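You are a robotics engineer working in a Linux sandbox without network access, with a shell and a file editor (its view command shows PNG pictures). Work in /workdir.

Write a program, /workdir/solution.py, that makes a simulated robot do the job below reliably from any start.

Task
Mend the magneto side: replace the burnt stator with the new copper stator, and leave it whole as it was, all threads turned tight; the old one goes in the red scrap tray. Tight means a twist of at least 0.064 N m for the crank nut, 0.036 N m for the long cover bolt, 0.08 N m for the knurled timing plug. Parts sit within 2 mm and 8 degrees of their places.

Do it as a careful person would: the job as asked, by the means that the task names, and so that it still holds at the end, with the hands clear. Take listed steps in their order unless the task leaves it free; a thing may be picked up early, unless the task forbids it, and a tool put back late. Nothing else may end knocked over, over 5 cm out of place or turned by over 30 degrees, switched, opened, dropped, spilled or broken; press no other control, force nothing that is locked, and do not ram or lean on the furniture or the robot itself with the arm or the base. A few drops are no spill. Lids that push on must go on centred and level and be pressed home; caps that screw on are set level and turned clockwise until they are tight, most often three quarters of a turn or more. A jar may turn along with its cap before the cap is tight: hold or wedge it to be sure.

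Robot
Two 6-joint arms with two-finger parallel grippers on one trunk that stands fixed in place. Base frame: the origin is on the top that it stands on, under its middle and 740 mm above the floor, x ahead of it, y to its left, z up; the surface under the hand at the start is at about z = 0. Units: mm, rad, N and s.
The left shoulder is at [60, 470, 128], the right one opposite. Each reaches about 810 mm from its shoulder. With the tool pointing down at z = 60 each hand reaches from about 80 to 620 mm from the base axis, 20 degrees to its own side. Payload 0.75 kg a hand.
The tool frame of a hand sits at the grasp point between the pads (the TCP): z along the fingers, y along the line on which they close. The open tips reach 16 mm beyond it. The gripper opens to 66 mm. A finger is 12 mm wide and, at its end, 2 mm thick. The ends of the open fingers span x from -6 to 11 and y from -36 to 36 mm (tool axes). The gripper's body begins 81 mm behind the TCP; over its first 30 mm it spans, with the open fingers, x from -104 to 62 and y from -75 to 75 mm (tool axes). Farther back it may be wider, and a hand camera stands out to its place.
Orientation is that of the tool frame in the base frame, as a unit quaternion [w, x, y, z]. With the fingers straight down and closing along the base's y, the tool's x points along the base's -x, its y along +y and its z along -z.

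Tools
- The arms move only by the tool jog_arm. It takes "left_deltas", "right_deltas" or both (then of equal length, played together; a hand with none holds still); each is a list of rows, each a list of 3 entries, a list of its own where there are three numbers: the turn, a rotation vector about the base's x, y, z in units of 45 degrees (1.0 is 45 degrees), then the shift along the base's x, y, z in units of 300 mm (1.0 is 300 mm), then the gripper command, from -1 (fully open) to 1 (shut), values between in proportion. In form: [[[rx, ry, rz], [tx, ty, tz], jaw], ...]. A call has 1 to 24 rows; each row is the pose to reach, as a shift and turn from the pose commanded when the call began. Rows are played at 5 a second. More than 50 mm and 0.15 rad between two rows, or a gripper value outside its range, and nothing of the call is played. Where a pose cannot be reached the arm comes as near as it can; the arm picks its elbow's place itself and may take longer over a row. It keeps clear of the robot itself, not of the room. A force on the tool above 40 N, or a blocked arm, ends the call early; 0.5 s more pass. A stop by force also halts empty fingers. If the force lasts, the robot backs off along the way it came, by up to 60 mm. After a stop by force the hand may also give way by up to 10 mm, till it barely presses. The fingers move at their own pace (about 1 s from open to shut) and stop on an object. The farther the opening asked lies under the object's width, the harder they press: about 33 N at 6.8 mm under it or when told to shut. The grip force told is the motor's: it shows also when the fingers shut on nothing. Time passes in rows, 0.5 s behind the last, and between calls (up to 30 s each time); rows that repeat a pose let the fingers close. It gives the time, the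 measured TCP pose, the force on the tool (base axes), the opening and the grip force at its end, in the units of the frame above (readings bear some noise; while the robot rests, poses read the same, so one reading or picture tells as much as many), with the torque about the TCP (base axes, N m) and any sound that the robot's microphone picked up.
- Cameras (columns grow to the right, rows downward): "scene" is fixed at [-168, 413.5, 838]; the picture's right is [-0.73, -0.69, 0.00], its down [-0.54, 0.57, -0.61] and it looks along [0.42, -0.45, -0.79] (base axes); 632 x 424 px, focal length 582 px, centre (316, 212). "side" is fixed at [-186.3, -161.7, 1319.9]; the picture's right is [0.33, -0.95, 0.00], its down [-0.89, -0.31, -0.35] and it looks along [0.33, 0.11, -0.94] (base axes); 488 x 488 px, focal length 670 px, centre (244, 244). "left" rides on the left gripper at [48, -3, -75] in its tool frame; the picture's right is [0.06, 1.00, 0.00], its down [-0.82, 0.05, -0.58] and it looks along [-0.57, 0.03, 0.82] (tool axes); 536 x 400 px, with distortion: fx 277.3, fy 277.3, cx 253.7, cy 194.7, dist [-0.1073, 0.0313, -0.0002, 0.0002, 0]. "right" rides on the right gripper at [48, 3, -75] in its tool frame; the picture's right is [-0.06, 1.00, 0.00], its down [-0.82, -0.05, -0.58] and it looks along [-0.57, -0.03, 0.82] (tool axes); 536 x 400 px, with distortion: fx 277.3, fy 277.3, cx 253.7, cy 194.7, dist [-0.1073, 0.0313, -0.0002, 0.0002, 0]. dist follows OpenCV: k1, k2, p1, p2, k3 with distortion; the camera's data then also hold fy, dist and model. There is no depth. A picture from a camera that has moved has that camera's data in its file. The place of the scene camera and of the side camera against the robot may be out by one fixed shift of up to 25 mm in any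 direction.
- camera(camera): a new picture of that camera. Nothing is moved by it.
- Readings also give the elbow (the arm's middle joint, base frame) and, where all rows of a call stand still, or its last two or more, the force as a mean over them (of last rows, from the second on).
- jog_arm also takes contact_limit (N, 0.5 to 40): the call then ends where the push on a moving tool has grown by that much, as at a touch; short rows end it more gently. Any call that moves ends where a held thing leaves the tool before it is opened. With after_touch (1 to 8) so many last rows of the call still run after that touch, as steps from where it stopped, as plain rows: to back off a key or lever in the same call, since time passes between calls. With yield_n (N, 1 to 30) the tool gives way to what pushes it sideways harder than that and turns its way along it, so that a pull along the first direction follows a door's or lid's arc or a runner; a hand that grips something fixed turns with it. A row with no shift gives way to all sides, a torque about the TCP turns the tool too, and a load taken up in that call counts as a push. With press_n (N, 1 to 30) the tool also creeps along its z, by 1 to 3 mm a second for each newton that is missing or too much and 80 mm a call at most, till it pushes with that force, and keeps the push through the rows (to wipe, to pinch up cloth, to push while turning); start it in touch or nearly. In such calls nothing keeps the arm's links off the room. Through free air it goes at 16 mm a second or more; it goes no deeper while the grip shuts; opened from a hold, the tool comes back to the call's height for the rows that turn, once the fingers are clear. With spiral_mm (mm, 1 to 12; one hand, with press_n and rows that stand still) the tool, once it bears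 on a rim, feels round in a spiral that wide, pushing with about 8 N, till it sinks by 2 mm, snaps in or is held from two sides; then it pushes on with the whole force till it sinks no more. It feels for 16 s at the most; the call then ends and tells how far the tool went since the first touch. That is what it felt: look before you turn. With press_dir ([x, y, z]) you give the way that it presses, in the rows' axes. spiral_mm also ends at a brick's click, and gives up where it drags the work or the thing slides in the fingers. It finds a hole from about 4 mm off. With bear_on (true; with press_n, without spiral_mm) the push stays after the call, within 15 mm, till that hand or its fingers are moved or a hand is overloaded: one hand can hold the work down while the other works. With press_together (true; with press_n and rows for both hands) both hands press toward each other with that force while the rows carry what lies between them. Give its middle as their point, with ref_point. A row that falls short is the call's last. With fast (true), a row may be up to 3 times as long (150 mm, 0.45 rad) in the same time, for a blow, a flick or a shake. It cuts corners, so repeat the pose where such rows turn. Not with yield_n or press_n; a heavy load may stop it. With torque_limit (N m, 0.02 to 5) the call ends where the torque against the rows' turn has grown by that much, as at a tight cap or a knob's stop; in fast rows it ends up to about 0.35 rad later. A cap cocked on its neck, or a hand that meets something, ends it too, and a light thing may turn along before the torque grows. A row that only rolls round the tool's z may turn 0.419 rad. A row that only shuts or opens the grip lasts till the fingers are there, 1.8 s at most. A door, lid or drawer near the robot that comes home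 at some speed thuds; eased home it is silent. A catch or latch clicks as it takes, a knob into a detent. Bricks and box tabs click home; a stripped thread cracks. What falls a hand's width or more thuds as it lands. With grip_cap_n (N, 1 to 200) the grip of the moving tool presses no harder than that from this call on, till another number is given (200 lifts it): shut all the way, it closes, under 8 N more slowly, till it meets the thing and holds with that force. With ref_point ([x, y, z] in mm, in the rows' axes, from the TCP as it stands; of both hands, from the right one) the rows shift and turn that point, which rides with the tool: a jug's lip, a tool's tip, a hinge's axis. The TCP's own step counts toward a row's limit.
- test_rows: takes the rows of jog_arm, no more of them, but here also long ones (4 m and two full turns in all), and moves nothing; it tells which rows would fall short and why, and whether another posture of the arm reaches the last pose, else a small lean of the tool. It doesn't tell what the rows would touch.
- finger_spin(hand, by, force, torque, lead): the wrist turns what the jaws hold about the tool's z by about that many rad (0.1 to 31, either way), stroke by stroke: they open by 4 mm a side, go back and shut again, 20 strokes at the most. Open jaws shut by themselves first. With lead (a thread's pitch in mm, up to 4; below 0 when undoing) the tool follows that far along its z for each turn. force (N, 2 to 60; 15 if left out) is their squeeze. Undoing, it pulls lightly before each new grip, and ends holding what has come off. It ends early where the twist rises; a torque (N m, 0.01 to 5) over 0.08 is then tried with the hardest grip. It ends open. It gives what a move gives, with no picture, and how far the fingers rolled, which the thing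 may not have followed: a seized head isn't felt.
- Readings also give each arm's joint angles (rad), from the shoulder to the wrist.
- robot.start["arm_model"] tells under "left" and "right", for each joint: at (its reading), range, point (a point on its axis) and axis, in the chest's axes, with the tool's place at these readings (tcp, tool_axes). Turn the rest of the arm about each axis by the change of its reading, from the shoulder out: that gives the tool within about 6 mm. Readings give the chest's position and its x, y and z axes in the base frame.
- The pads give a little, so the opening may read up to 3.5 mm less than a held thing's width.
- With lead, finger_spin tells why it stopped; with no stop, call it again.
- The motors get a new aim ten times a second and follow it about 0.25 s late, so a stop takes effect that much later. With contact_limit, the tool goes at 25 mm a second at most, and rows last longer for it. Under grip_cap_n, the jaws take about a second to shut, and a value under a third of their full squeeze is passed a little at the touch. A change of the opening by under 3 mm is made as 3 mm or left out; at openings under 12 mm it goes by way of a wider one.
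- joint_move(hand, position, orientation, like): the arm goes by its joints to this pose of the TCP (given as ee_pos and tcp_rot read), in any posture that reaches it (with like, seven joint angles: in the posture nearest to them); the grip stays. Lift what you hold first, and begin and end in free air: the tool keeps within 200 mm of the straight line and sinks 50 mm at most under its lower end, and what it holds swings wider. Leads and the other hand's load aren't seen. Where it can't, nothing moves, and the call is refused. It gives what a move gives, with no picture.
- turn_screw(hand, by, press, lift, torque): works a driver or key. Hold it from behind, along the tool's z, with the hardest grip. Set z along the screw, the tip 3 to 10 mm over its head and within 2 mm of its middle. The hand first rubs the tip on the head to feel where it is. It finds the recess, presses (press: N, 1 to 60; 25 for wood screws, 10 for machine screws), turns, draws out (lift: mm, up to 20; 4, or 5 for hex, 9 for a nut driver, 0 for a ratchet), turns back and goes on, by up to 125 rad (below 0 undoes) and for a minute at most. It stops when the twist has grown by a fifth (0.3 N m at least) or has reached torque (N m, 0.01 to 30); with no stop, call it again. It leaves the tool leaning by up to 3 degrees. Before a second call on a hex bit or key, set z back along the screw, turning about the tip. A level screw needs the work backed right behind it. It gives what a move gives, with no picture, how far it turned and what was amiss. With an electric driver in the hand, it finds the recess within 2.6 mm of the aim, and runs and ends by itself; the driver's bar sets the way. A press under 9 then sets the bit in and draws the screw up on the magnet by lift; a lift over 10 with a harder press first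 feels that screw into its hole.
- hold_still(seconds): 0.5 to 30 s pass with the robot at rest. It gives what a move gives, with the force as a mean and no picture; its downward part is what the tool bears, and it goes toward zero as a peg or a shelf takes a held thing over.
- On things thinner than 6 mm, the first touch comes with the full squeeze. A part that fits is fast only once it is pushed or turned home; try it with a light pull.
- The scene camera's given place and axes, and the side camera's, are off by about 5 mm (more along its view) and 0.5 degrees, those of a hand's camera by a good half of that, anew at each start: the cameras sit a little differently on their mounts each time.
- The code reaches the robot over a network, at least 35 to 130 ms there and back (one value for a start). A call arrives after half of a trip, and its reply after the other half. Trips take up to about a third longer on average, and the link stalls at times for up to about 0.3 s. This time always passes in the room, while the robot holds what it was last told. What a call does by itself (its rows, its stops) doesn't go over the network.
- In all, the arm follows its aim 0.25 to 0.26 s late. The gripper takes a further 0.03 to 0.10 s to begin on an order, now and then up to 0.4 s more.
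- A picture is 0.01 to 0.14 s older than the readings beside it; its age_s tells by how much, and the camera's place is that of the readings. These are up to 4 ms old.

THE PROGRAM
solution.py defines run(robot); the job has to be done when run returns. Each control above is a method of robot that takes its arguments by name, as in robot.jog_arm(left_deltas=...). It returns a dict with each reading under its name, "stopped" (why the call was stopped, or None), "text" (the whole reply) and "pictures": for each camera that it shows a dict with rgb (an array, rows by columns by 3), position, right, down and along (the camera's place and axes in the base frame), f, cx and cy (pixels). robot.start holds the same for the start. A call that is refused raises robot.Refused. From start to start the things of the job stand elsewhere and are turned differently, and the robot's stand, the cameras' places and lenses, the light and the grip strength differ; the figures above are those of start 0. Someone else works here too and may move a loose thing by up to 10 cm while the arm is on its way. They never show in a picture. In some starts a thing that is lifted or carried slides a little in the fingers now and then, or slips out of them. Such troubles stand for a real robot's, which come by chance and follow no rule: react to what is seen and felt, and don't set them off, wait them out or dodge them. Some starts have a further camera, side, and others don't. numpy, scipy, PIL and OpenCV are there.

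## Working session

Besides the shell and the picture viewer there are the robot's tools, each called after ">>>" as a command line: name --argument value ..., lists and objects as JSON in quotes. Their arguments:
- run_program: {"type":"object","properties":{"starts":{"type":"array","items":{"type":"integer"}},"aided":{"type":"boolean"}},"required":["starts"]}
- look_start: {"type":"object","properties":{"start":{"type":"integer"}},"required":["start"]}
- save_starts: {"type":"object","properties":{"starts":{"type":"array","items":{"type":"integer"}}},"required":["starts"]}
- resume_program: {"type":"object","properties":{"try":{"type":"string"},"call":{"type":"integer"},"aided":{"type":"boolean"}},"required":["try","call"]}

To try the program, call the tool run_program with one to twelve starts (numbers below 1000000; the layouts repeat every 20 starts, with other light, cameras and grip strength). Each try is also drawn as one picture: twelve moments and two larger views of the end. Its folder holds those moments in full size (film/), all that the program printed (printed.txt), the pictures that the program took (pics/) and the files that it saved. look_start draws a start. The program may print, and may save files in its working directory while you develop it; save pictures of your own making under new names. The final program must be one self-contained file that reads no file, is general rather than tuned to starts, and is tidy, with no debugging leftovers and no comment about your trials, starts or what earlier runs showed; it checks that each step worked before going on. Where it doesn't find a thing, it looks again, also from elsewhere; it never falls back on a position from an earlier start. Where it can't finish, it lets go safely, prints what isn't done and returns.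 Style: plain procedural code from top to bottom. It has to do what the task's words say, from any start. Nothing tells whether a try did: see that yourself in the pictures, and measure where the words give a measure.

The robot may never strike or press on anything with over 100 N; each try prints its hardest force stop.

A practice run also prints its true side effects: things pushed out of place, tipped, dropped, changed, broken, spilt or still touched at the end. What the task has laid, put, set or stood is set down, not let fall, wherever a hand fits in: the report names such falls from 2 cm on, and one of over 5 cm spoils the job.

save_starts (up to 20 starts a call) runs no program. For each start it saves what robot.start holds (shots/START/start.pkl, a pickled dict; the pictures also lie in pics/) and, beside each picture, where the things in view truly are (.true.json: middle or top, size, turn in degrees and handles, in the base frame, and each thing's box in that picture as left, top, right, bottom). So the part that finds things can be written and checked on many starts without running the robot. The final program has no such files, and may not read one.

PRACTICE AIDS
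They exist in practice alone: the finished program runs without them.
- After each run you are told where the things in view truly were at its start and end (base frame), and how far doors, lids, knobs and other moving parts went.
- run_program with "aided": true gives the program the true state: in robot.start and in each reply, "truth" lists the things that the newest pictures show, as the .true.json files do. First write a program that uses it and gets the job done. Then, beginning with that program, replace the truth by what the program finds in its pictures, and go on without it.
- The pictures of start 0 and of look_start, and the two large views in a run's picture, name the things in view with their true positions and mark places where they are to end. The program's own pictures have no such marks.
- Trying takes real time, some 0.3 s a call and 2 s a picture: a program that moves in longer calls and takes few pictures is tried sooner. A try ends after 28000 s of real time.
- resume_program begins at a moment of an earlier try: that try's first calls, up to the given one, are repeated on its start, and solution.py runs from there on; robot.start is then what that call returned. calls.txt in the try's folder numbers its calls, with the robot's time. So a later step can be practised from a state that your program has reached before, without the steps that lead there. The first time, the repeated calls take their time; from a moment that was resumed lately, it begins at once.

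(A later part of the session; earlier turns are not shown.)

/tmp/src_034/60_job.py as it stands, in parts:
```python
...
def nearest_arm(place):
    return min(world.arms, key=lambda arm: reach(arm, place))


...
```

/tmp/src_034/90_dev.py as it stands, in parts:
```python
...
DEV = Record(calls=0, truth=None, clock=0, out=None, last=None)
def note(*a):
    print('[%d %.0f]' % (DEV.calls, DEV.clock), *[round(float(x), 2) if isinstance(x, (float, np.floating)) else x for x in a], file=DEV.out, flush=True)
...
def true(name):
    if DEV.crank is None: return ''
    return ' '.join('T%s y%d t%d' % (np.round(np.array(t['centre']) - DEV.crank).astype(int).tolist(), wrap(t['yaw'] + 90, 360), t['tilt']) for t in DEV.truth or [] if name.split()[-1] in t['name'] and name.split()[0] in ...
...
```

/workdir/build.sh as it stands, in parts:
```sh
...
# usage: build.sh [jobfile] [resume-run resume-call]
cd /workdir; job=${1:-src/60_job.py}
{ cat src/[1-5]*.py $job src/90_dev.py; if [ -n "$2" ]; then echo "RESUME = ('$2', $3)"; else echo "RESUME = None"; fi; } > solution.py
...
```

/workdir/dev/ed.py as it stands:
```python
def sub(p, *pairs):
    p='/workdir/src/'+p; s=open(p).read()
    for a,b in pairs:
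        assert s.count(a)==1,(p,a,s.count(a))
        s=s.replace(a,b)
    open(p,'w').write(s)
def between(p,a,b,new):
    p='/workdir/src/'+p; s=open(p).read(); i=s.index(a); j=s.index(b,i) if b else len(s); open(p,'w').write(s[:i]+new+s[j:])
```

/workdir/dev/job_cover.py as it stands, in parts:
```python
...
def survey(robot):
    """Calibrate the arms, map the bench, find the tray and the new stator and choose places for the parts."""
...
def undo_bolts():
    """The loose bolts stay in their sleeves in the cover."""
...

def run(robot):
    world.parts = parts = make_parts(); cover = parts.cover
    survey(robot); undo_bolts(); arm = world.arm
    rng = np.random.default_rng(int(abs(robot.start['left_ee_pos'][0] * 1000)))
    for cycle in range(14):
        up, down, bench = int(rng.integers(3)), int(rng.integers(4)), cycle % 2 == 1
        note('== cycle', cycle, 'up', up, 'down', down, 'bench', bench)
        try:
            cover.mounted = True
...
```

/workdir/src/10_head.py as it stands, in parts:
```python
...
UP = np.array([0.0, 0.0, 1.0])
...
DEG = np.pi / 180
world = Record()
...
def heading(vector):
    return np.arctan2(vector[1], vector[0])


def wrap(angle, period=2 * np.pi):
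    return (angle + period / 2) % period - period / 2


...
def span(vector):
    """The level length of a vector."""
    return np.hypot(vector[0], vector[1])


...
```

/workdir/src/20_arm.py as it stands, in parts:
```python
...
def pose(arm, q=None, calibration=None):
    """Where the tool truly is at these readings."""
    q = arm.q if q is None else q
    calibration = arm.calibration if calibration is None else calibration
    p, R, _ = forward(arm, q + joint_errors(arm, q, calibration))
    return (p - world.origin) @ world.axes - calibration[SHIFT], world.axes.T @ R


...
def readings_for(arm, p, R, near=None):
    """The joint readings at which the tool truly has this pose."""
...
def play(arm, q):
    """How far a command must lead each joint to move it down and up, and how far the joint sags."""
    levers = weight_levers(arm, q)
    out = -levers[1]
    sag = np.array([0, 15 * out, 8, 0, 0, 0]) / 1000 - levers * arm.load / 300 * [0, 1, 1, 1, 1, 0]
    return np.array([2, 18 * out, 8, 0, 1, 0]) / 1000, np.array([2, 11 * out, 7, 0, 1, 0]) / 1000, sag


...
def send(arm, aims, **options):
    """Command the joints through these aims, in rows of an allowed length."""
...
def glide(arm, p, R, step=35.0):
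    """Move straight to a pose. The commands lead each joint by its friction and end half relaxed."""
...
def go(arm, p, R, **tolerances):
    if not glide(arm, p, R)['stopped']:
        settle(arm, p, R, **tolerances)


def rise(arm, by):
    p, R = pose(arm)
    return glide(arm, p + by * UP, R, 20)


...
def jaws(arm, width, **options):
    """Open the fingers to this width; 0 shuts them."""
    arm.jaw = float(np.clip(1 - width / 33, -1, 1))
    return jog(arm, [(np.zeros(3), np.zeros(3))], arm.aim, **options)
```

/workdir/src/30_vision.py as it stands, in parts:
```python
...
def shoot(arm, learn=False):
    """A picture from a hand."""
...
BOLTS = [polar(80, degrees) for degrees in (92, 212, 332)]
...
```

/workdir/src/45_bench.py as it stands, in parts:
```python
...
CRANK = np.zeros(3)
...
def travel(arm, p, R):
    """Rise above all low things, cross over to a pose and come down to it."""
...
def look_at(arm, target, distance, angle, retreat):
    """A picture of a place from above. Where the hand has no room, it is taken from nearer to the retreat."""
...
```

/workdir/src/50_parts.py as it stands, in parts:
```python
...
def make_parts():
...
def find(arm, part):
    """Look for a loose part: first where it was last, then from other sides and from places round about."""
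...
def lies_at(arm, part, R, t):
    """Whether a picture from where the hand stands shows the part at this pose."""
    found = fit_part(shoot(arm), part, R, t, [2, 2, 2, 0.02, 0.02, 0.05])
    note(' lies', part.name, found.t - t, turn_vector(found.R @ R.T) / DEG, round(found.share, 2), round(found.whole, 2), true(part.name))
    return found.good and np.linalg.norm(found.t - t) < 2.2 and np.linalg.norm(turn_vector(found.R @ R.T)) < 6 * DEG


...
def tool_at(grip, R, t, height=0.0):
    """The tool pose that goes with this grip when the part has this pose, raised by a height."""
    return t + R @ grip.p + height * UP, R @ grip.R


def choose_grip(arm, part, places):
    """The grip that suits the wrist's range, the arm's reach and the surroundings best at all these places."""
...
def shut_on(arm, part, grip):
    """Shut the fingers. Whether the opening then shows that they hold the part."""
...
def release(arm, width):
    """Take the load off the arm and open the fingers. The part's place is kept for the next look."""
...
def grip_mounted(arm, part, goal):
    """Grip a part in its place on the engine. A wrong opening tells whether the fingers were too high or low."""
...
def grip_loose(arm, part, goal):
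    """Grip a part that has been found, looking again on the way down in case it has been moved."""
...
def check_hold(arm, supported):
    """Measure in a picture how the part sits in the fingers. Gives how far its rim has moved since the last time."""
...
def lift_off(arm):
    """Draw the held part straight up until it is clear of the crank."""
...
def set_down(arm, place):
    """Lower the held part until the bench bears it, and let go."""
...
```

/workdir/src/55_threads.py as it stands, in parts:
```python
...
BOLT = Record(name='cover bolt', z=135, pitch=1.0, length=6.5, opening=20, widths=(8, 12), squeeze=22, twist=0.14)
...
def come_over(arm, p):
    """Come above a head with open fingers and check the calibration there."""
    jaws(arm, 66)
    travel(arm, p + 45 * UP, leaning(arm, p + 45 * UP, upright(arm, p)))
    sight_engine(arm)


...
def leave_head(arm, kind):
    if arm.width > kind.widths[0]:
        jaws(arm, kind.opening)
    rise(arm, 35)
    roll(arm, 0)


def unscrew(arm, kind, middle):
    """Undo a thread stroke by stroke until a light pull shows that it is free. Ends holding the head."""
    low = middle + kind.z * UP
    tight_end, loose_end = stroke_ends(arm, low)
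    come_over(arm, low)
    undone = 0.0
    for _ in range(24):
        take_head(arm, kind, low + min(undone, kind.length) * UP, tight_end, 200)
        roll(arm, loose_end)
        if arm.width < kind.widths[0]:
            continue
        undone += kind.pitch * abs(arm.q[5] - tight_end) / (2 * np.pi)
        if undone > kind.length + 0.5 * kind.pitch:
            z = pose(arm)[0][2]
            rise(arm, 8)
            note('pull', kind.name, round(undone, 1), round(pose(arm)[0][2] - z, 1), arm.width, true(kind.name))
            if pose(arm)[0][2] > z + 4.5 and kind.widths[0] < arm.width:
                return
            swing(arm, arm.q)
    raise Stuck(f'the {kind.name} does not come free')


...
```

View /tmp/m.png

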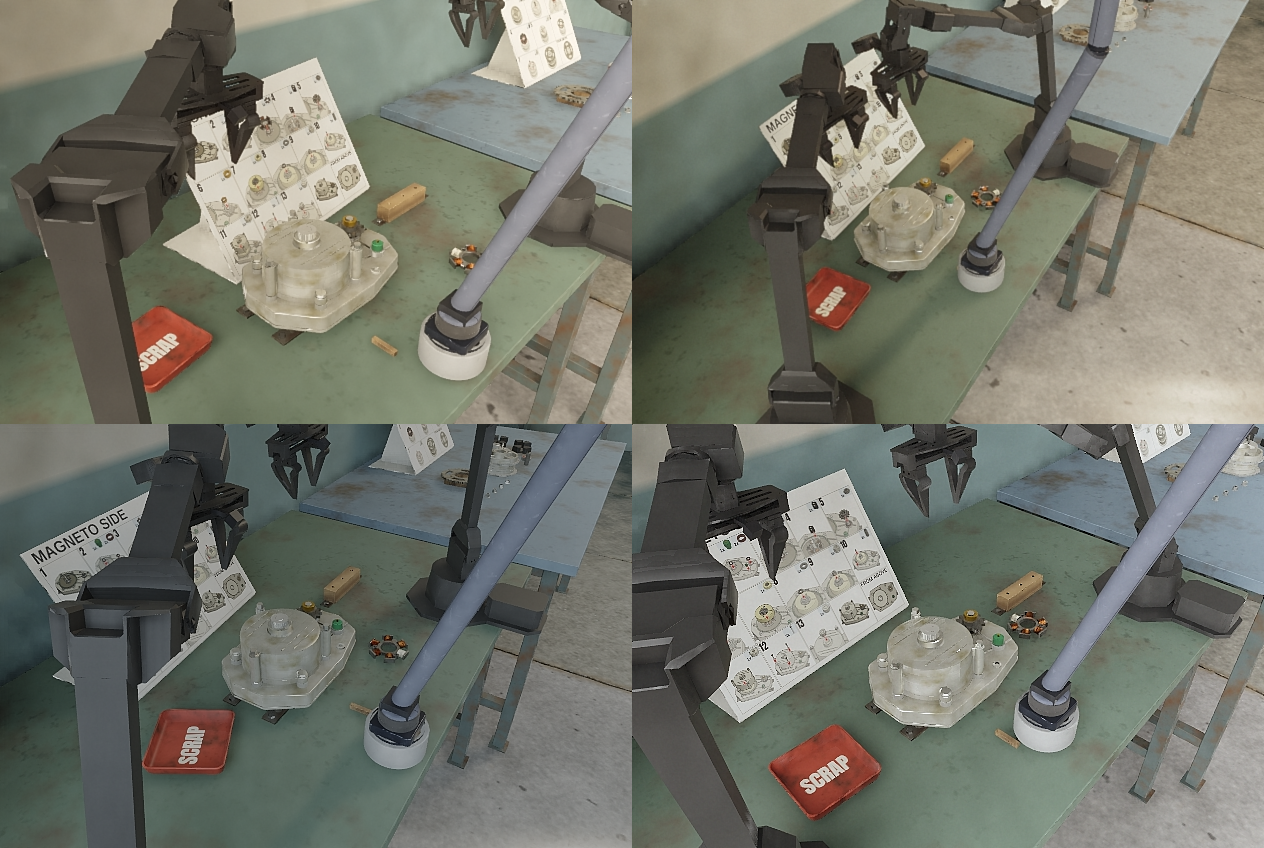

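```bash
cd /workdir; grep -B2 "NOTSEATED" runs/037_*/log.txt | cut -c1-260; grep -n "lies cover\|LOST\|STUCK\|guess cover" runs/036_*/log.txt | grep -i "cover" | cut -c1-220 | tail -50
```

```text
runs/037_start101/log.txt-[757 1001] END T[0, 11, 100] y-3 t4 T[69, -39, 97] y-136 t4 T[1, 83, 97] y178 t4 T[-69, -37, 97] y106 t4 T[2, 1, 135] y0 t4
runs/037_start101/log.txt-[758 1001]  lies cover [-0.56  1.84  2.27] [ 0.01  0.37 -3.9 ] 0.54 0.39 T[0, 11, 100] y-3 t4
runs/037_start101/log.txt:[758 1001] NOTSEATED
--
runs/037_start101/log.txt-[940 1216] END T[2, 7, 101] y-7 t5 T[67, -48, 96] y123 t5 T[9, 78, 100] y74 t5 T[-71, -36, 91] y80 t6 T[2, -4, 136] y-1 t5
runs/037_start101/log.txt-[941 1216]  lies cover [ 2.32 -0.5   3.94] [-1.45 -2.21 -4.  ] 0.51 0.37 T[2, 7, 101] y-7 t5
runs/037_start101/log.txt:[941 1216] NOTSEATED
--
runs/037_start104/log.txt-[298 483] END T[0, 12, 99] y-2 t4 T[70, -37, 96] y42 t5 T[2, 84, 97] y151 t4 T[-69, -35, 97] y-49 t4 T[3, 4, 135] y-2 t4
runs/037_start104/log.txt-[299 483]  lies cover [ 2.33  1.48 -0.36] [ 1.6  -2.72 -2.  ] 0.55 0.42 T[0, 12, 99] y-2 t4
runs/037_start104/log.txt:[299 483] NOTSEATED
--
runs/037_start106/log.txt-[491 727] END T[1, 11, 101] y-2 t2 T[71, -38, 94] y-44 t0 T[1, 81, 97] y74 t3 T[-67, -39, 97] y-107 t4 T[3, 1, 136] y7 t2
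runs/037_start106/log.txt-[492 727]  lies cover [0.88 2.58 5.42] [ 2.04 -0.69 -1.1 ] 0.67 0.51 T[1, 11, 101] y-2 t2
runs/037_start106/log.txt:[492 727] NOTSEATED
--
runs/037_start113/log.txt-[275 451] END T[1, 10, 99] y-1 t4 T[71, -38, 96] y-142 t5 T[1, 81, 94] y140 t5 T[-67, -40, 97] y-125 t4 T[4, 1, 135] y0 t4
runs/037_start113/log.txt-[276 451]  lies cover [ 1.51 -0.64  1.75] [ 0.03 -1.9  -1.8 ] 0.63 0.46 T[1, 10, 99] y-1 t4
runs/037_start113/log.txt:[276 451] NOTSEATED
--
runs/037_start114/log.txt-[375 582] END T[-1, 9, 99] y2 t3 T[72, -35, 97] y140 t3 T[-6, 80, 95] y-163 t4 T[-67, -44, 97] y-178 t4 T[-2, -1, 135] y2 t3
runs/037_start114/log.txt-[376 582]  lies cover [1.72 1.84 5.1 ] [ 1.81 -2.88  2.  ] 0.88 0.63 T[-1, 9, 99] y2 t3
runs/037_start114/log.txt:[376 582] NOTSEATED
--
runs/037_start117/log.txt-[476 695] END T[0, 14, 100] y-3 t7 T[69, -36, 96] y154 t8 T[109, 123, 5] y-154 t86 T[-69, -34, 89] y-65 t7 T[0, 1, 135] y-2 t7
runs/037_start117/log.txt-[477 695]  lies cover [1.45 0.9  1.35] [-0.07 -1.5  -3.2 ] 0.34 0.25 T[0, 14, 100] y-3 t7
runs/037_start117/log.txt:[477 695] NOTSEATED
--
runs/037_start118/log.txt-[393 616] END T[-3, 10, 100] y2 t3 T[70, -34, 97] y-107 t4 T[-7, 81, 97] y-118 t3 T[-68, -42, 94] y-47 t0 T[-3, 1, 136] y2 t3
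runs/037_start118/log.txt-[394 616]  lies cover [-0.55  2.5   6.31] [ 1.36 -2.06  1.7 ] 0.94 0.69 T[-3, 10, 100] y2 t3
runs/037_start118/log.txt:[394 616] NOTSEATED
runs/036_start114/log.txt:168:[732 1136]  guess cover 0.34 [-26.46  24.7   -0.31] 100.5 0.44 0.44 False 0.0
runs/036_start114/log.txt:169:[732 1136]  guess cover 0.34 [-13.8  -26.1    0.27] -169.9 0.42 0.42 False 0.0
runs/036_start114/log.txt:170:[732 1136]  guess cover 0.38 [-24.92 193.96   4.35] -71.6 0.43 0.33 False 0.0
runs/036_start114/log.txt:171:[732 1136]  guess cover 0.32 [-53.77 202.1    5.51] 108.0 0.35 0.23 False 0.0
runs/036_start114/log.txt:172:[732 1136]  guess cover 0.66 [ 1.25 -0.15 60.31] 9.9 0.53 0.53 False 0.0
runs/036_start114/log.txt:173:[732 1136]  guess cover 0.45 [-5.64 -1.28 51.92] 10.6 0.55 0.55 False 0.0
runs/036_start114/log.txt:174:[732 1136]  guess cover 0.35 [ 6.11 -0.2  52.17] 10.0 0.4 0.4 False 0.0
runs/036_start114/log.txt:175:[732 1136]  guess cover 0.35 [25.86 -3.35 50.47] -165.4 0.31 0.31 False 0.0
runs/036_start114/log.txt:176:[741 1154]  guess cover 0.34 [-69.05 232.33  -1.44] 18.3 0.38 0.24 False 0.0
runs/036_start114/log.txt:177:[741 1154]  guess cover 0.34 [-64.79 231.54   4.02] 108.3 0.31 0.21 False 0.0
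runs/036_start114/log.txt:178:[741 1154]  guess cover 0.38 [ 2.24 -1.   62.23] -173.5 0.55 0.55 False 0.0
runs/036_start114/log.txt:179:[741 1154]  guess cover 0.35 [  8.48 -16.66  51.4 ] 6.9 0.52 0.52 False 0.0
runs/036_start114/log.txt:180:[748 1164]  guess cover 0.3 [  1.9  -68.28  50.85] -90.6 0.26 0.15 False 0.0
runs/036_start114/log.txt:189:[796 1221]  guess cover 0.61 [ 4.96 -2.88 59.96] -172.5 0.53 0.51 False 0.0
runs/036_start114/log.txt:190:[796 1221]  guess cover 0.4 [ 3.24 -9.94 51.62] 7.6 0.36 0.34 False 0.0
runs/036_start114/log.txt:191:[798 1227]  guess cover 0.31 [ 137.88 -142.63   -1.09] -10.6 0.43 0.31 False 0.0
runs/036_start114/log.txt:192:[798 1227]  guess cover 0.57 [ 6.19 -0.47 59.77] 6.2 0.34 0.34 False 0.0
runs/036_start114/log.txt:193:[798 1227]  guess cover 0.51 [ 9.42 -2.46 52.39] 5.9 0.36 0.36 False 0.0
runs/036_start114/log.txt:194:[798 1227]  guess cover 0.36 [10.33  5.1  50.51] -174.5 0.4 0.41 False 0.0
runs/036_start114/log.txt:195:[801 1237]  guess cover 0.34 [ 4.79 -2.07  0.7 ] 8.5 0.42 0.42 False 0.0
runs/036_start114/log.txt:196:[801 1237]  guess cover 0.34 [-26.39 196.3    0.58] -71.4 0.44 0.37 False 0.0
runs/036_start114/log.txt:197:[801 1237]  guess cover 0.33 [-16.9  -28.44   0.35] 9.4 0.38 0.38 False 0.0
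runs/036_start114/log.txt:198:[801 1237]  guess cover 0.36 [-26.1  193.86   4.43] -71.4 0.5 0.4 False 0.0
runs/036_start114/log.txt:199:[801 1237]  guess cover 0.3 [-41.06 204.66   3.62] -71.8 0.6 0.4 False 0.0
runs/036_start114/log.txt:200:[801 1237]  guess cover 0.58 [-0.88 -2.53 59.73] 9.8 0.55 0.55 False 0.0
runs/036_start114/log.txt:201:[801 1237]  guess cover 0.46 [-5.99 -2.88 51.93] -169.7 0.58 0.58 False 0.0
runs/036_start114/log.txt:202:[801 1237]  guess cover 0.36 [ 7.1  -2.16 50.31] 10.1 0.35 0.35 False 0.0
runs/036_start114/log.txt:203:[801 1237]  guess cover 0.33 [15.36 25.77 50.63] -98.7 0.26 0.26 False 0.0
runs/036_start114/log.txt:204:[810 1255]  guess cover 0.35 [-69.18 232.5   -1.48] 18.2 0.37 0.25 False 0.0
runs/036_start114/log.txt:205:[810 1255]  guess cover 0.3 [ 3.44 44.91 -0.45] 129.4 0.36 0.36 False 0.0
runs/036_start114/log.txt:206:[810 1255]  guess cover 0.35 [-64.83 232.04   4.97] -72.1 0.37 0.26 False 0.0
runs/036_start114/log.txt:207:[810 1255]  guess cover 0.4 [ 2.33 -0.74 62.54] 7.3 0.6 0.6 False 0.0
runs/036_start114/log.txt:208:[810 1255]  guess cover 0.32 [  8.63 -18.95  50.55] 7.4 0.5 0.49 False 0.0
runs/036_start114/log.txt:209:[815 1263]  guess cover 0.3 [-25.85 -77.22  50.28] 0.7 0.29 0.23 False 0.0
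runs/036_start114/log.txt:210:[817 1265] STUCK the cover was not found
runs/036_start115/log.txt:128:[675 1027]  guess cover 0.9 [227.87 284.85  -0.59] -0.4 0.89 0.89 True 0.0
runs/036_start115/log.txt:137:[710 1069]  lies cover [ 0.4   0.51 -0.07] [ 0.13  0.06 -0.5 ] 0.83 0.62 T[-1, 9, 94] y0 t0
runs/036_start117/log.txt:124:[613 995]  guess cover 0.86 [ 174.7  -460.33    0.82] 0.6 0.95 0.92 True 0.0
runs/036_start117/log.txt:134:[639 1028]  lies cover [-0.14  0.19 -0.1 ] [-0.06 -0.17 -1.1 ] 0.82 0.61 T[-1, 9, 94] y0 t0
runs/036_start117/log.txt:149:[754 1223] STUCK the fingers do not find the cover bolt
runs/036_start118/log.txt:123:[674 1085]  guess cover 0.86 [ 252.27 -268.4     0.73] 1.8 0.93 0.93 True 0.0
runs/036_start118/log.txt:132:[703 1122]  lies cover [ 0.43  0.66 -0.04] [-0.1  -0.02  0.1 ] 0.95 0.69 T[-1, 10, 94] y0 t0
runs/036_start119/log.txt:117:[646 1036]  guess cover 0.91 [276.3  265.29   0.94] -0.4 0.87 0.87 True 0.0
runs/036_start119/log.txt:126:[674 1070]  lies cover [ 0.3  -0.52  0.11] [-0.04 -0.06  0.2 ] 0.92 0.69 T[-1, 8, 94] y0 t0
runs/036_start120/log.txt:124:[709 1133]  guess cover 0.87 [260.66 273.27   1.35] -0.0 0.9 0.86 True 0.0
runs/036_start120/log.txt:133:[751 1186]  lies cover [ 0.13  0.02 -0.45] [ 0.13  0.02 -0.9 ] 0.79 0.57 T[-1, 9, 94] y0 t0
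runs/036_start127/log.txt:129:[658 1017]  guess cover 0.85 [ 189.72 -385.97   -0.04] -0.1 0.93 0.89 True 0.0
runs/036_start127/log.txt:138:[690 1056]  lies cover [-0.02  0.83  0.17] [0.02 0.01 0.2 ] 0.97 0.7 T[-1, 9, 94] y0 t0
runs/036_start131/log.txt:122:[656 1044]  guess cover 0.84 [ 245.73 -274.18    0.82] 0.2 0.94 0.92 True 0.0
runs/036_start131/log.txt:131:[693 1091]  lies cover [0.16 0.91 0.23] [ 0.04  0.08 -0.1 ] 0.95 0.73 T[-1, 9, 94] y0 t0
```

```bash
cd /workdir; sed -n '/== cycle 0/,/== cycle 4/p' runs/037_start104/log.txt | grep -v "sight\|hold\|shut\|guess\|again\|lies" | cut -c1-190 | sed 's/\[[0-9]* [0-9]*\]//' | head -110
```

```text
 == cycle 0 up 0 down 3 bench False
  up (0.6 0.7 8.6) y0.1 t0.3 [-1, 9, 101] y0 t2 | [-68, -43, 97] y17 t2 | [-3, 80, 95] y174 t2 | [71, -38, 94] y179 t0 |
 UP0 (1.1 -0.5 30.2) y0.1 t0.2 [-1, 8, 123] y0 t2 | [-68, -44, 119] y17 t2 | [-3, 79, 116] y175 t2 | [70, -38, 116] y-180 t2 |
  dn (0.2 -0.2 25.6) y-0.1 t0.2 [0, 8, 120] y0 t0 | [-68, -43, 113] y17 t0 | [-3, 79, 113] y175 t0 | [70, -38, 114] y-180 t0 |
  dn (0.4 -0.5 23.5) y-0.3 t0.2 [0, 8, 118] y0 t0 | [-68, -43, 111] y17 t0 | [-3, 79, 111] y174 t0 | [70, -38, 112] y179 t0 |
  dn (-0.7 0.5 19.5) y-0.1 t0.2 [-1, 9, 114] y0 t0 | [-68, -42, 107] y17 t0 | [-4, 80, 107] y175 t0 | [69, -37, 107] y-180 t0 |
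  dn (-0.6 0.0 19.0) y0.4 t0.1 [-1, 9, 113] y0 t0 | [-68, -44, 107] y17 t0 | [-5, 80, 107] y175 t0 | [70, -37, 107] y-180 t0 |
  dn (-0.2 -0.1 15.1) y0.0 t0.2 [-1, 9, 109] y0 t0 | [-68, -43, 103] y17 t0 | [-4, 80, 103] y175 t0 | [70, -38, 103] y-180 t0 |
  dn (0.0 -0.9 14.7) y-0.1 t0.3 [-1, 8, 109] y0 t0 | [-68, -44, 102] y17 t0 | [-3, 79, 102] y175 t0 | [70, -38, 103] y-180 t0 |
  dn (0.2 -0.8 14.4) y-0.1 t0.3 [-1, 8, 108] y0 t0 | [-68, -44, 102] y17 t0 | [-3, 79, 102] y175 t0 | [70, -38, 103] y-180 t0 |
  dn (-0.0 -0.1 12.3) y-0.1 t0.2 [-1, 9, 106] y0 t0 | [-68, -43, 100] y17 t0 | [-3, 80, 100] y175 t0 | [70, -38, 100] y-180 t0 |
  dn (-0.1 0.5 10.1) y0.2 t0.2 [-1, 9, 104] y0 t0 | [-68, -42, 97] y17 t0 | [-4, 81, 98] y175 t0 | [70, -36, 98] y-180 t0 |
  dn (-0.2 0.8 7.9) y0.2 t0.4 [-1, 9, 102] y0 t0 | [-68, -43, 95] y17 t0 | [-4, 80, 96] y175 t0 | [70, -37, 96] y-180 t0 |
 DOWN3 (-0.2 0.8 7.9) y0.2 t0.4 [-1, 9, 102] y0 t0 | [-68, -43, 95] y17 t0 | [-4, 80, 96] y175 t0 | [70, -37, 96] y-180 t0 |
 END T[0, 12, 99] y-2 t4 T[70, -37, 96] y42 t5 T[2, 84, 97] y151 t4 T[-69, -35, 97] y-49 t4 T[3, 4, 135] y-2 t4
 NOTSEATED
 == cycle 1 up 2 down 3 bench True
  up (0.3 -0.9 5.0) y-0.1 t0.1 [0, 9, 104] y-3 t4 | [-70, -39, 99] y-51 t4 | [2, 79, 101] y158 t4 | [70, -41, 96] y45 t6 |
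  up (-0.3 -1.3 5.3) y-0.4 t0.2 [0, 8, 105] y-3 t3 | [-71, -39, 99] y-51 t3 | [2, 79, 101] y158 t3 | [69, -42, 97] y45 t5 |
  up (-0.5 -0.7 6.0) y-0.1 t0.1 [0, 9, 105] y-3 t3 | [-70, -39, 100] y-51 t3 | [1, 79, 102] y158 t3 | [68, -42, 97] y45 t4 |
  up (-0.6 0.4 8.4) y0.0 t0.2 [-1, 10, 108] y-3 t3 | [-71, -38, 102] y-51 t3 | [1, 80, 104] y158 t3 | [69, -40, 97] y45 t4 |
  up (-0.1 -0.5 13.0) y-0.3 t0.2 [0, 9, 112] y-3 t3 | [-71, -38, 107] y-52 t3 | [2, 79, 109] y158 t3 | [69, -42, 101] y45 t3 |
  up (-0.5 -0.3 14.5) y-0.0 t0.1 [0, 9, 114] y-3 t3 | [-70, -38, 108] y-51 t3 | [2, 80, 111] y158 t3 | [69, -41, 102] y45 t3 |
  up (1.0 0.7 18.5) y0.2 t0.4 [1, 10, 118] y-3 t4 | [-69, -38, 112] y-51 t4 | [2, 80, 115] y158 t4 | [70, -40, 107] y45 t4 |
 UP2 (0.1 -0.1 30.5) y0.3 t0.2 [0, 9, 130] y-3 t4 | [-70, -39, 124] y-51 t4 | [2, 80, 127] y158 t4 | [69, -41, 118] y45 t4 |
 lifted cover [  3.61  -1.59 216.51] T[0, 10, 166] y-3 t4
 down cover -5.4 T[252, 403, 34] y-3 t0
 found cover [252.1  394.19   0.4 ] -2.5 T[252, 403, 34] y-3 t0
  dn (-0.4 -1.3 22.9) y-0.1 t0.3 [-1, 8, 117] y0 t0 | [-69, -43, 111] y-48 t0 | [-4, 79, 110] y160 t0 | [69, -38, 111] y47 t0 |
  dn (-0.7 0.2 20.7) y-0.1 t0.2 [-2, 9, 115] y0 t0 | [-69, -42, 109] y-48 t0 | [-4, 81, 108] y160 t0 | [69, -37, 108] y47 t0 |
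  dn (-1.1 0.4 18.4) y-0.1 t0.2 [-2, 9, 113] y0 t0 | [-69, -42, 106] y-48 t0 | [-4, 81, 106] y160 t0 | [69, -37, 106] y47 t0 |
  dn (0.2 0.1 16.6) y0.2 t0.1 [-1, 9, 111] y0 t0 | [-68, -42, 104] y-48 t0 | [-4, 81, 104] y160 t0 | [70, -36, 105] y47 t0 |
  dn (0.5 -0.0 15.6) y0.3 t0.1 [-1, 9, 109] y0 t0 | [-68, -42, 103] y-48 t0 | [-4, 81, 103] y160 t0 | [70, -37, 104] y47 t0 |
  dn (0.3 -0.1 13.8) y-0.0 t0.1 [-1, 9, 108] y0 t0 | [-68, -42, 101] y-48 t0 | [-3, 80, 101] y160 t0 | [70, -37, 102] y47 t0 |
  dn (0.5 -0.3 12.3) y0.0 t0.1 [-1, 9, 106] y0 t0 | [-68, -42, 100] y-48 t0 | [-3, 80, 100] y160 t0 | [70, -37, 100] y47 t0 |
  dn (0.1 0.7 9.8) y0.0 t0.2 [-1, 9, 104] y0 t0 | [-68, -42, 97] y-48 t0 | [-4, 81, 97] y160 t0 | [70, -36, 98] y47 t0 |
  dn (0.3 0.2 8.3) y0.0 t0.0 [-1, 9, 102] y0 t0 | [-68, -42, 96] y-48 t0 | [-3, 81, 96] y160 t0 | [70, -37, 96] y47 t0 |
 DOWN3 (0.3 0.2 8.3) y0.0 t0.0 [-1, 9, 102] y0 t0 | [-68, -42, 96] y-48 t0 | [-3, 81, 96] y160 t0 | [70, -37, 96] y47 t0 |
 END T[0, 8, 94] y0 t0 T[71, -38, 94] y46 t0 T[-3, 80, 94] y173 t0 T[-68, -42, 94] y22 t0 T[1, 0, 130] y0 t0
 == cycle 2 up 2 down 2 bench False
  up (0.1 -0.3 3.0) y0.1 t0.1 [0, 8, 97] y0 t0 | [-68, -42, 94] y22 t0 | [-3, 80, 94] y173 t0 | [71, -38, 94] y46 t0 |
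  up (-0.0 -0.5 3.6) y0.1 t0.0 [0, 8, 97] y0 t0 | [-68, -42, 94] y22 t0 | [-3, 80, 94] y173 t0 | [71, -38, 94] y46 t0 |
  up (-0.1 -0.2 6.2) y-0.3 t0.1 [0, 8, 100] y0 t0 | [-68, -42, 94] y22 t0 | [-3, 80, 94] y173 t0 | [71, -38, 94] y46 t0 |
  up (0.4 -0.2 9.1) y-0.4 t0.3 [0, 8, 103] y-1 t0 | [-67, -43, 96] y22 t0 | [-2, 80, 96] y176 t0 | [71, -38, 97] y46 t0 |
  up (-0.2 0.1 12.9) y0.0 t0.1 [0, 8, 107] y0 t0 | [-67, -43, 100] y23 t0 | [-3, 80, 100] y177 t0 | [71, -37, 101] y46 t0 |
  up (-0.3 -0.4 16.6) y-0.1 t0.2 [0, 8, 110] y0 t0 | [-67, -44, 104] y23 t0 | [-3, 79, 104] y177 t0 | [71, -38, 105] y46 t0 |
 UP2 (1.4 -2.4 31.4) y-0.1 t0.4 [1, 6, 125] y0 t1 | [-66, -46, 118] y23 t1 | [-1, 77, 118] y177 t1 | [72, -40, 119] y46 t1 |
  dn (0.1 1.1 19.5) y0.0 t0.3 [0, 10, 113] y0 t0 | [-67, -42, 107] y23 t0 | [-3, 81, 107] y177 t0 | [71, -35, 107] y46 t0 |
  dn (0.7 -0.4 19.1) y0.4 t0.1 [0, 9, 113] y0 t0 | [-67, -43, 107] y23 t0 | [-3, 80, 106] y177 t0 | [71, -36, 107] y46 t0 |
  dn (0.6 0.0 17.2) y0.1 t0.1 [0, 9, 111] y0 t0 | [-67, -43, 105] y23 t0 | [-3, 80, 105] y177 t0 | [71, -36, 105] y46 t0 |
  dn (0.6 0.2 14.6) y0.1 t0.2 [0, 9, 108] y0 t0 | [-67, -43, 102] y23 t0 | [-3, 81, 102] y177 t0 | [71, -36, 103] y46 t0 |
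  dn (-0.7 0.2 14.8) y-0.2 t0.2 [-1, 9, 109] y0 t0 | [-69, -42, 103] y23 t0 | [-4, 81, 102] y177 t0 | [70, -36, 102] y46 t0 |
  dn (-0.6 -0.2 14.8) y-0.2 t0.3 [-1, 9, 109] y0 t0 | [-69, -43, 103] y23 t0 | [-4, 80, 102] y177 t0 | [70, -37, 103] y46 t0 |
 DOWN2 (-0.6 -0.2 14.8) y-0.2 t0.3 [-1, 9, 109] y0 t0 | [-69, -43, 103] y23 t0 | [-4, 80, 102] y177 t0 | [70, -37, 103] y46 t0 |
 END T[0, 9, 94] y0 t0 T[71, -38, 94] y89 t0 T[-3, 80, 94] y166 t0 T[-68, -42, 94] y-4 t0 T[1, 0, 130] y0 t0
 == cycle 3 up 0 down 1 bench True
  up (0.1 0.5 6.4) y0.0 t0.3 [0, 8, 100] y0 t0 | [-68, -42, 94] y-4 t0 | [-3, 80, 94] y166 t0 | [71, -38, 94] y89 t0 |
 UP0 (0.5 0.7 29.8) y-0.1 t0.1 [2, 7, 120] y0 t3 | [-66, -44, 113] y-6 t3 | [0, 78, 111] y155 t3 | [73, -39, 118] y89 t3 |
 lifted cover [  3.28  -1.82 212.1 ] T[2, 6, 157] y0 t3
 down cover 3.2 T[250, 401, 34] y0 t0
 found cover [249.96 393.53   1.12] 0.6 T[250, 401, 34] y0 t0
  dn (0.5 -0.2 24.7) y-0.0 t0.2 [0, 9, 118] y0 t0 | [-68, -43, 113] y-5 t0 | [-3, 80, 112] y156 t0 | [70, -37, 112] y88 t0 |
  dn (-0.4 2.0 21.5) y0.1 t0.6 [-1, 11, 116] y0 t0 | [-69, -41, 109] y-5 t0 | [-4, 81, 110] y156 t0 | [70, -36, 109] y88 t0 |
  dn (-0.1 -0.4 20.7) y0.1 t0.1 [-1, 8, 115] y0 t0 | [-68, -43, 109] y-5 t0 | [-3, 79, 108] y156 t0 | [70, -38, 108] y88 t0 |
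  dn (-0.1 -0.6 17.2) y0.1 t0.1 [-1, 9, 111] y0 t0 | [-68, -43, 105] y-5 t0 | [-4, 79, 105] y156 t0 | [70, -38, 105] y88 t0 |
  dn (-0.7 0.8 12.9) y0.1 t0.2 [-1, 10, 107] y0 t0 | [-69, -42, 101] y-5 t0 | [-4, 81, 101] y156 t0 | [70, -36, 100] y88 t0 |
  dn (0.2 -0.6 11.7) y-0.3 t0.2 [-1, 8, 106] y0 t0 | [-69, -43, 100] y-6 t0 | [-3, 79, 99] y156 t0 | [70, -38, 100] y88 t0 |
  dn (0.7 0.4 9.8) y0.2 t0.1 [0, 9, 104] y0 t0 | [-68, -42, 98] y-5 t0 | [-3, 80, 97] y156 t0 | [71, -37, 98] y88 t0 |
  dn (0.7 -0.4 8.8) y-0.1 t0.2 [0, 9, 103] y0 t0 | [-68, -43, 97] y-6 t0 | [-3, 79, 96] y156 t0 | [71, -38, 97] y88 t0 |
  dn (-1.2 -0.2 7.8) y-0.0 t0.4 [-2, 10, 103] y0 t0 | [-69, -41, 97] y-16 t0 | [-5, 82, 96] y132 t1 | [69, -37, 97] y151 t0 |
  dn (-0.9 0.0 7.2) y0.1 t0.3 [-2, 10, 103] y0 t0 | [-69, -41, 96] y-16 t0 | [-4, 82, 96] y132 t1 | [69, -36, 96] y152 t0 |
  dn (-0.7 0.5 5.3) y0.4 t0.2 [-2, 10, 101] y1 t2 | [-68, -42, 94] y-71 t0 | [-6, 81, 94] y128 t4 | [70, -35, 108] y-39 t3 |
  dn (0.1 -0.6 3.6) y-0.4 t0.1 [-1, 9, 99] y0 t2 | [-68, -42, 94] y-71 t0 | [-4, 81, 94] y150 t2 | [70, -37, 96] y24 t2 |
  dn (1.1 -1.1 2.4) y-0.1 t0.2 [-1, 9, 95] y0 t1 | [-68, -42, 93] y-87 t0 | [-3, 80, 94] y92 t0 | [71, -38, 94] y-21 t0 |
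 DOWN1 (1.1 -1.1 2.4) y-0.1 t0.2 [-1, 9, 95] y0 t1 | [-68, -42, 93] y-87 t0 | [-3, 80, 94] y92 t0 | [71, -38, 94] y-21 t0 |
 END T[-2, 9, 94] y0 t0 T[71, -38, 94] y-21 t0 T[-3, 80, 94] y92 t0 T[-68, -42, 93] y-87 t0 T[-1, 1, 130] y15 t0
 == cycle 4 up 0 down 1 bench False
```

```bash
cd /workdir; python - <<'E'
exec(open('dev/ed.py').read())
sub('55_threads.py',('''def unscrew(arm, kind, middle):
    """Undo a thread stroke by stroke until a light pull shows that it is free. Ends holding the head."""''','''def unscrew(arm, kind, middle, undone=0.0):
    """Undo a thread stroke by stroke until a light pull shows that it is free. Ends holding the head."""'''),
('''    come_over(arm, low)
    undone = 0.0
''','''    come_over(arm, low)
'''))
s=open('src/60_job.py').read()
s=s[:s.index('def run(robot):')]+'''
def dash(arm, p, R, beyond):
    at, q = arm.q, readings_for(arm, p, R)
    deep = readings_for(arm, p + beyond * UP, R)
    down, up, sag = play(arm, q)
    lead = np.where(q > at, up, -down) * (np.abs(q - at) > 0.001)
    return send(arm, [deep + lead - sag] + [q + lead - sag] * 2 + [q + lead / 2 - sag])

def things(key):
    return sorted([o for o in DEV.truth if key in o['name']], key=lambda o: o['centre'][0])

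def state(arm, tag):
    part = arm.held; p, R = pose(arm); A = R @ part.grip.R.T; t = p - A @ part.grip.p
    f = lambda o: '%s y%d t%d' % (np.round(np.array(o['centre']) - DEV.crank).astype(int).tolist(), wrap(o['yaw'] + 90, 360), o['tilt'])
    note(tag, '(%.1f %.1f %.1f) y%.1f t%.1f' % (t[0], t[1], t[2] - 60, heading(A[:, 0]) / DEG, np.arccos(A[2, 2]) / DEG), *[f(o) + ' |' for o in things('domed') + things('bolt') + things('plug')])

def run(robot):
    world.parts = parts = make_parts(); cover = parts.cover
    survey(robot); undo_bolts(); arm = world.arm
    rng = np.random.default_rng(int(abs(robot.start['left_ee_pos'][0] * 1000)))
    askew = False
    for cycle in range(18):
        up, down, bench = int(rng.integers(3)), int(rng.integers(3)), cycle % 3 == 0 or askew
        note('== cycle', cycle, 'up', up, 'down', down, 'bench', bench, 'askew', askew)
        try:
            if any(o['centre'][2] < 60 for o in things('bolt')): note('THROWN'); break
            if not askew:
                for o in things('bolt'):
                    if o['centre'][2] < 93.5:
                        bolt = min(BOLTS, key=lambda b: span(b - (np.array(o['centre']) - DEV.crank))); note('RETHREADED')
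                        unscrew(nearest_arm(bolt), BOLT, bolt, BOLT.length - 1); rise(nearest_arm(bolt), -7); leave_head(nearest_arm(bolt), BOLT)
                cover.mounted = True
                grip_mounted(arm, cover, (np.eye(3), cover.spot))
            else:
                for angle, d in ((0, 320), (1.8, 320), (-1.8, 380)):
                    look_at(arm, CRANK, d, angle, cover.spot)
                grip = choose_grip(arm, cover, [(np.eye(3), cover.seat)])
                t = np.array(things('plug')[0]['centre']) - DEV.crank - 70 * UP
                travel(arm, *tool_at(grip, np.eye(3), t, 50)); shoot(arm); jaws(arm, 50); go(arm, *tool_at(grip, np.eye(3), t, 15)); shoot(arm); go(arm, *tool_at(grip, np.eye(3), t))
                shut_on(arm, cover, grip)
            if not arm.held: note('NOGRIP'); break
            p, R = pose(arm)
            if not askew: cover.grip = Record(R=R, p=p - cover.seat)
            state(arm, ' before')
            if up:
                dash(arm, p + 22 * UP, R, (0, 0, 20)[up])
            else:
                glide(arm, p + 12 * UP, R, 12)
            state(arm, ' up')
            glide(arm, p + 30 * UP, R, 12); state(arm, 'UP%d' % up)
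            if bench or check_hold(arm, False) > 3:
                lift_off(arm); set_down(arm, cover.spot)
                for _ in range(3):
                    if not arm.held and find(arm, cover): grip_loose(arm, cover, (np.eye(3), cover.seat))
                check_hold(arm, True)
                travel(arm, *tool_at(cover.grip, np.eye(3), cover.seat, 68))
                check_hold(arm, False)
            go(arm, *tool_at(cover.grip, np.eye(3), cover.seat, 25), within=1.2, height_within=3.0)
            go(arm, *tool_at(cover.grip, np.eye(3), cover.seat, (14, 14, 20)[down]), within=0.6, height_within=2.0); state(arm, ' dn')
            dash(arm, *tool_at(cover.grip, np.eye(3), cover.seat, -2), (-1, -14, -20)[down])
            state(arm, 'DOWN%d' % down); note(' force', DEV.last[arm.name + '_force'])
            release(arm, cover.opening); rise(arm, 45); jaws(arm, 66)
            note('END', true('cover'), true('cover bolt'), true('plug'))
            lies_at(arm, cover, np.eye(3), cover.seat)
            askew = things('domed')[0]['centre'][2] > 95.5
            if askew: note('NOTSEATED')
        except Lost as trouble:
            note('LOST', trouble, true('cover')); release(arm, 66); rise(arm, 30)
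            askew = things('domed')[0]['centre'][2] > 95.5
'''
open('dev/job_cover.py','w').write(s)
E
./build.sh dev/job_cover.py
```

```text
(no output)
```

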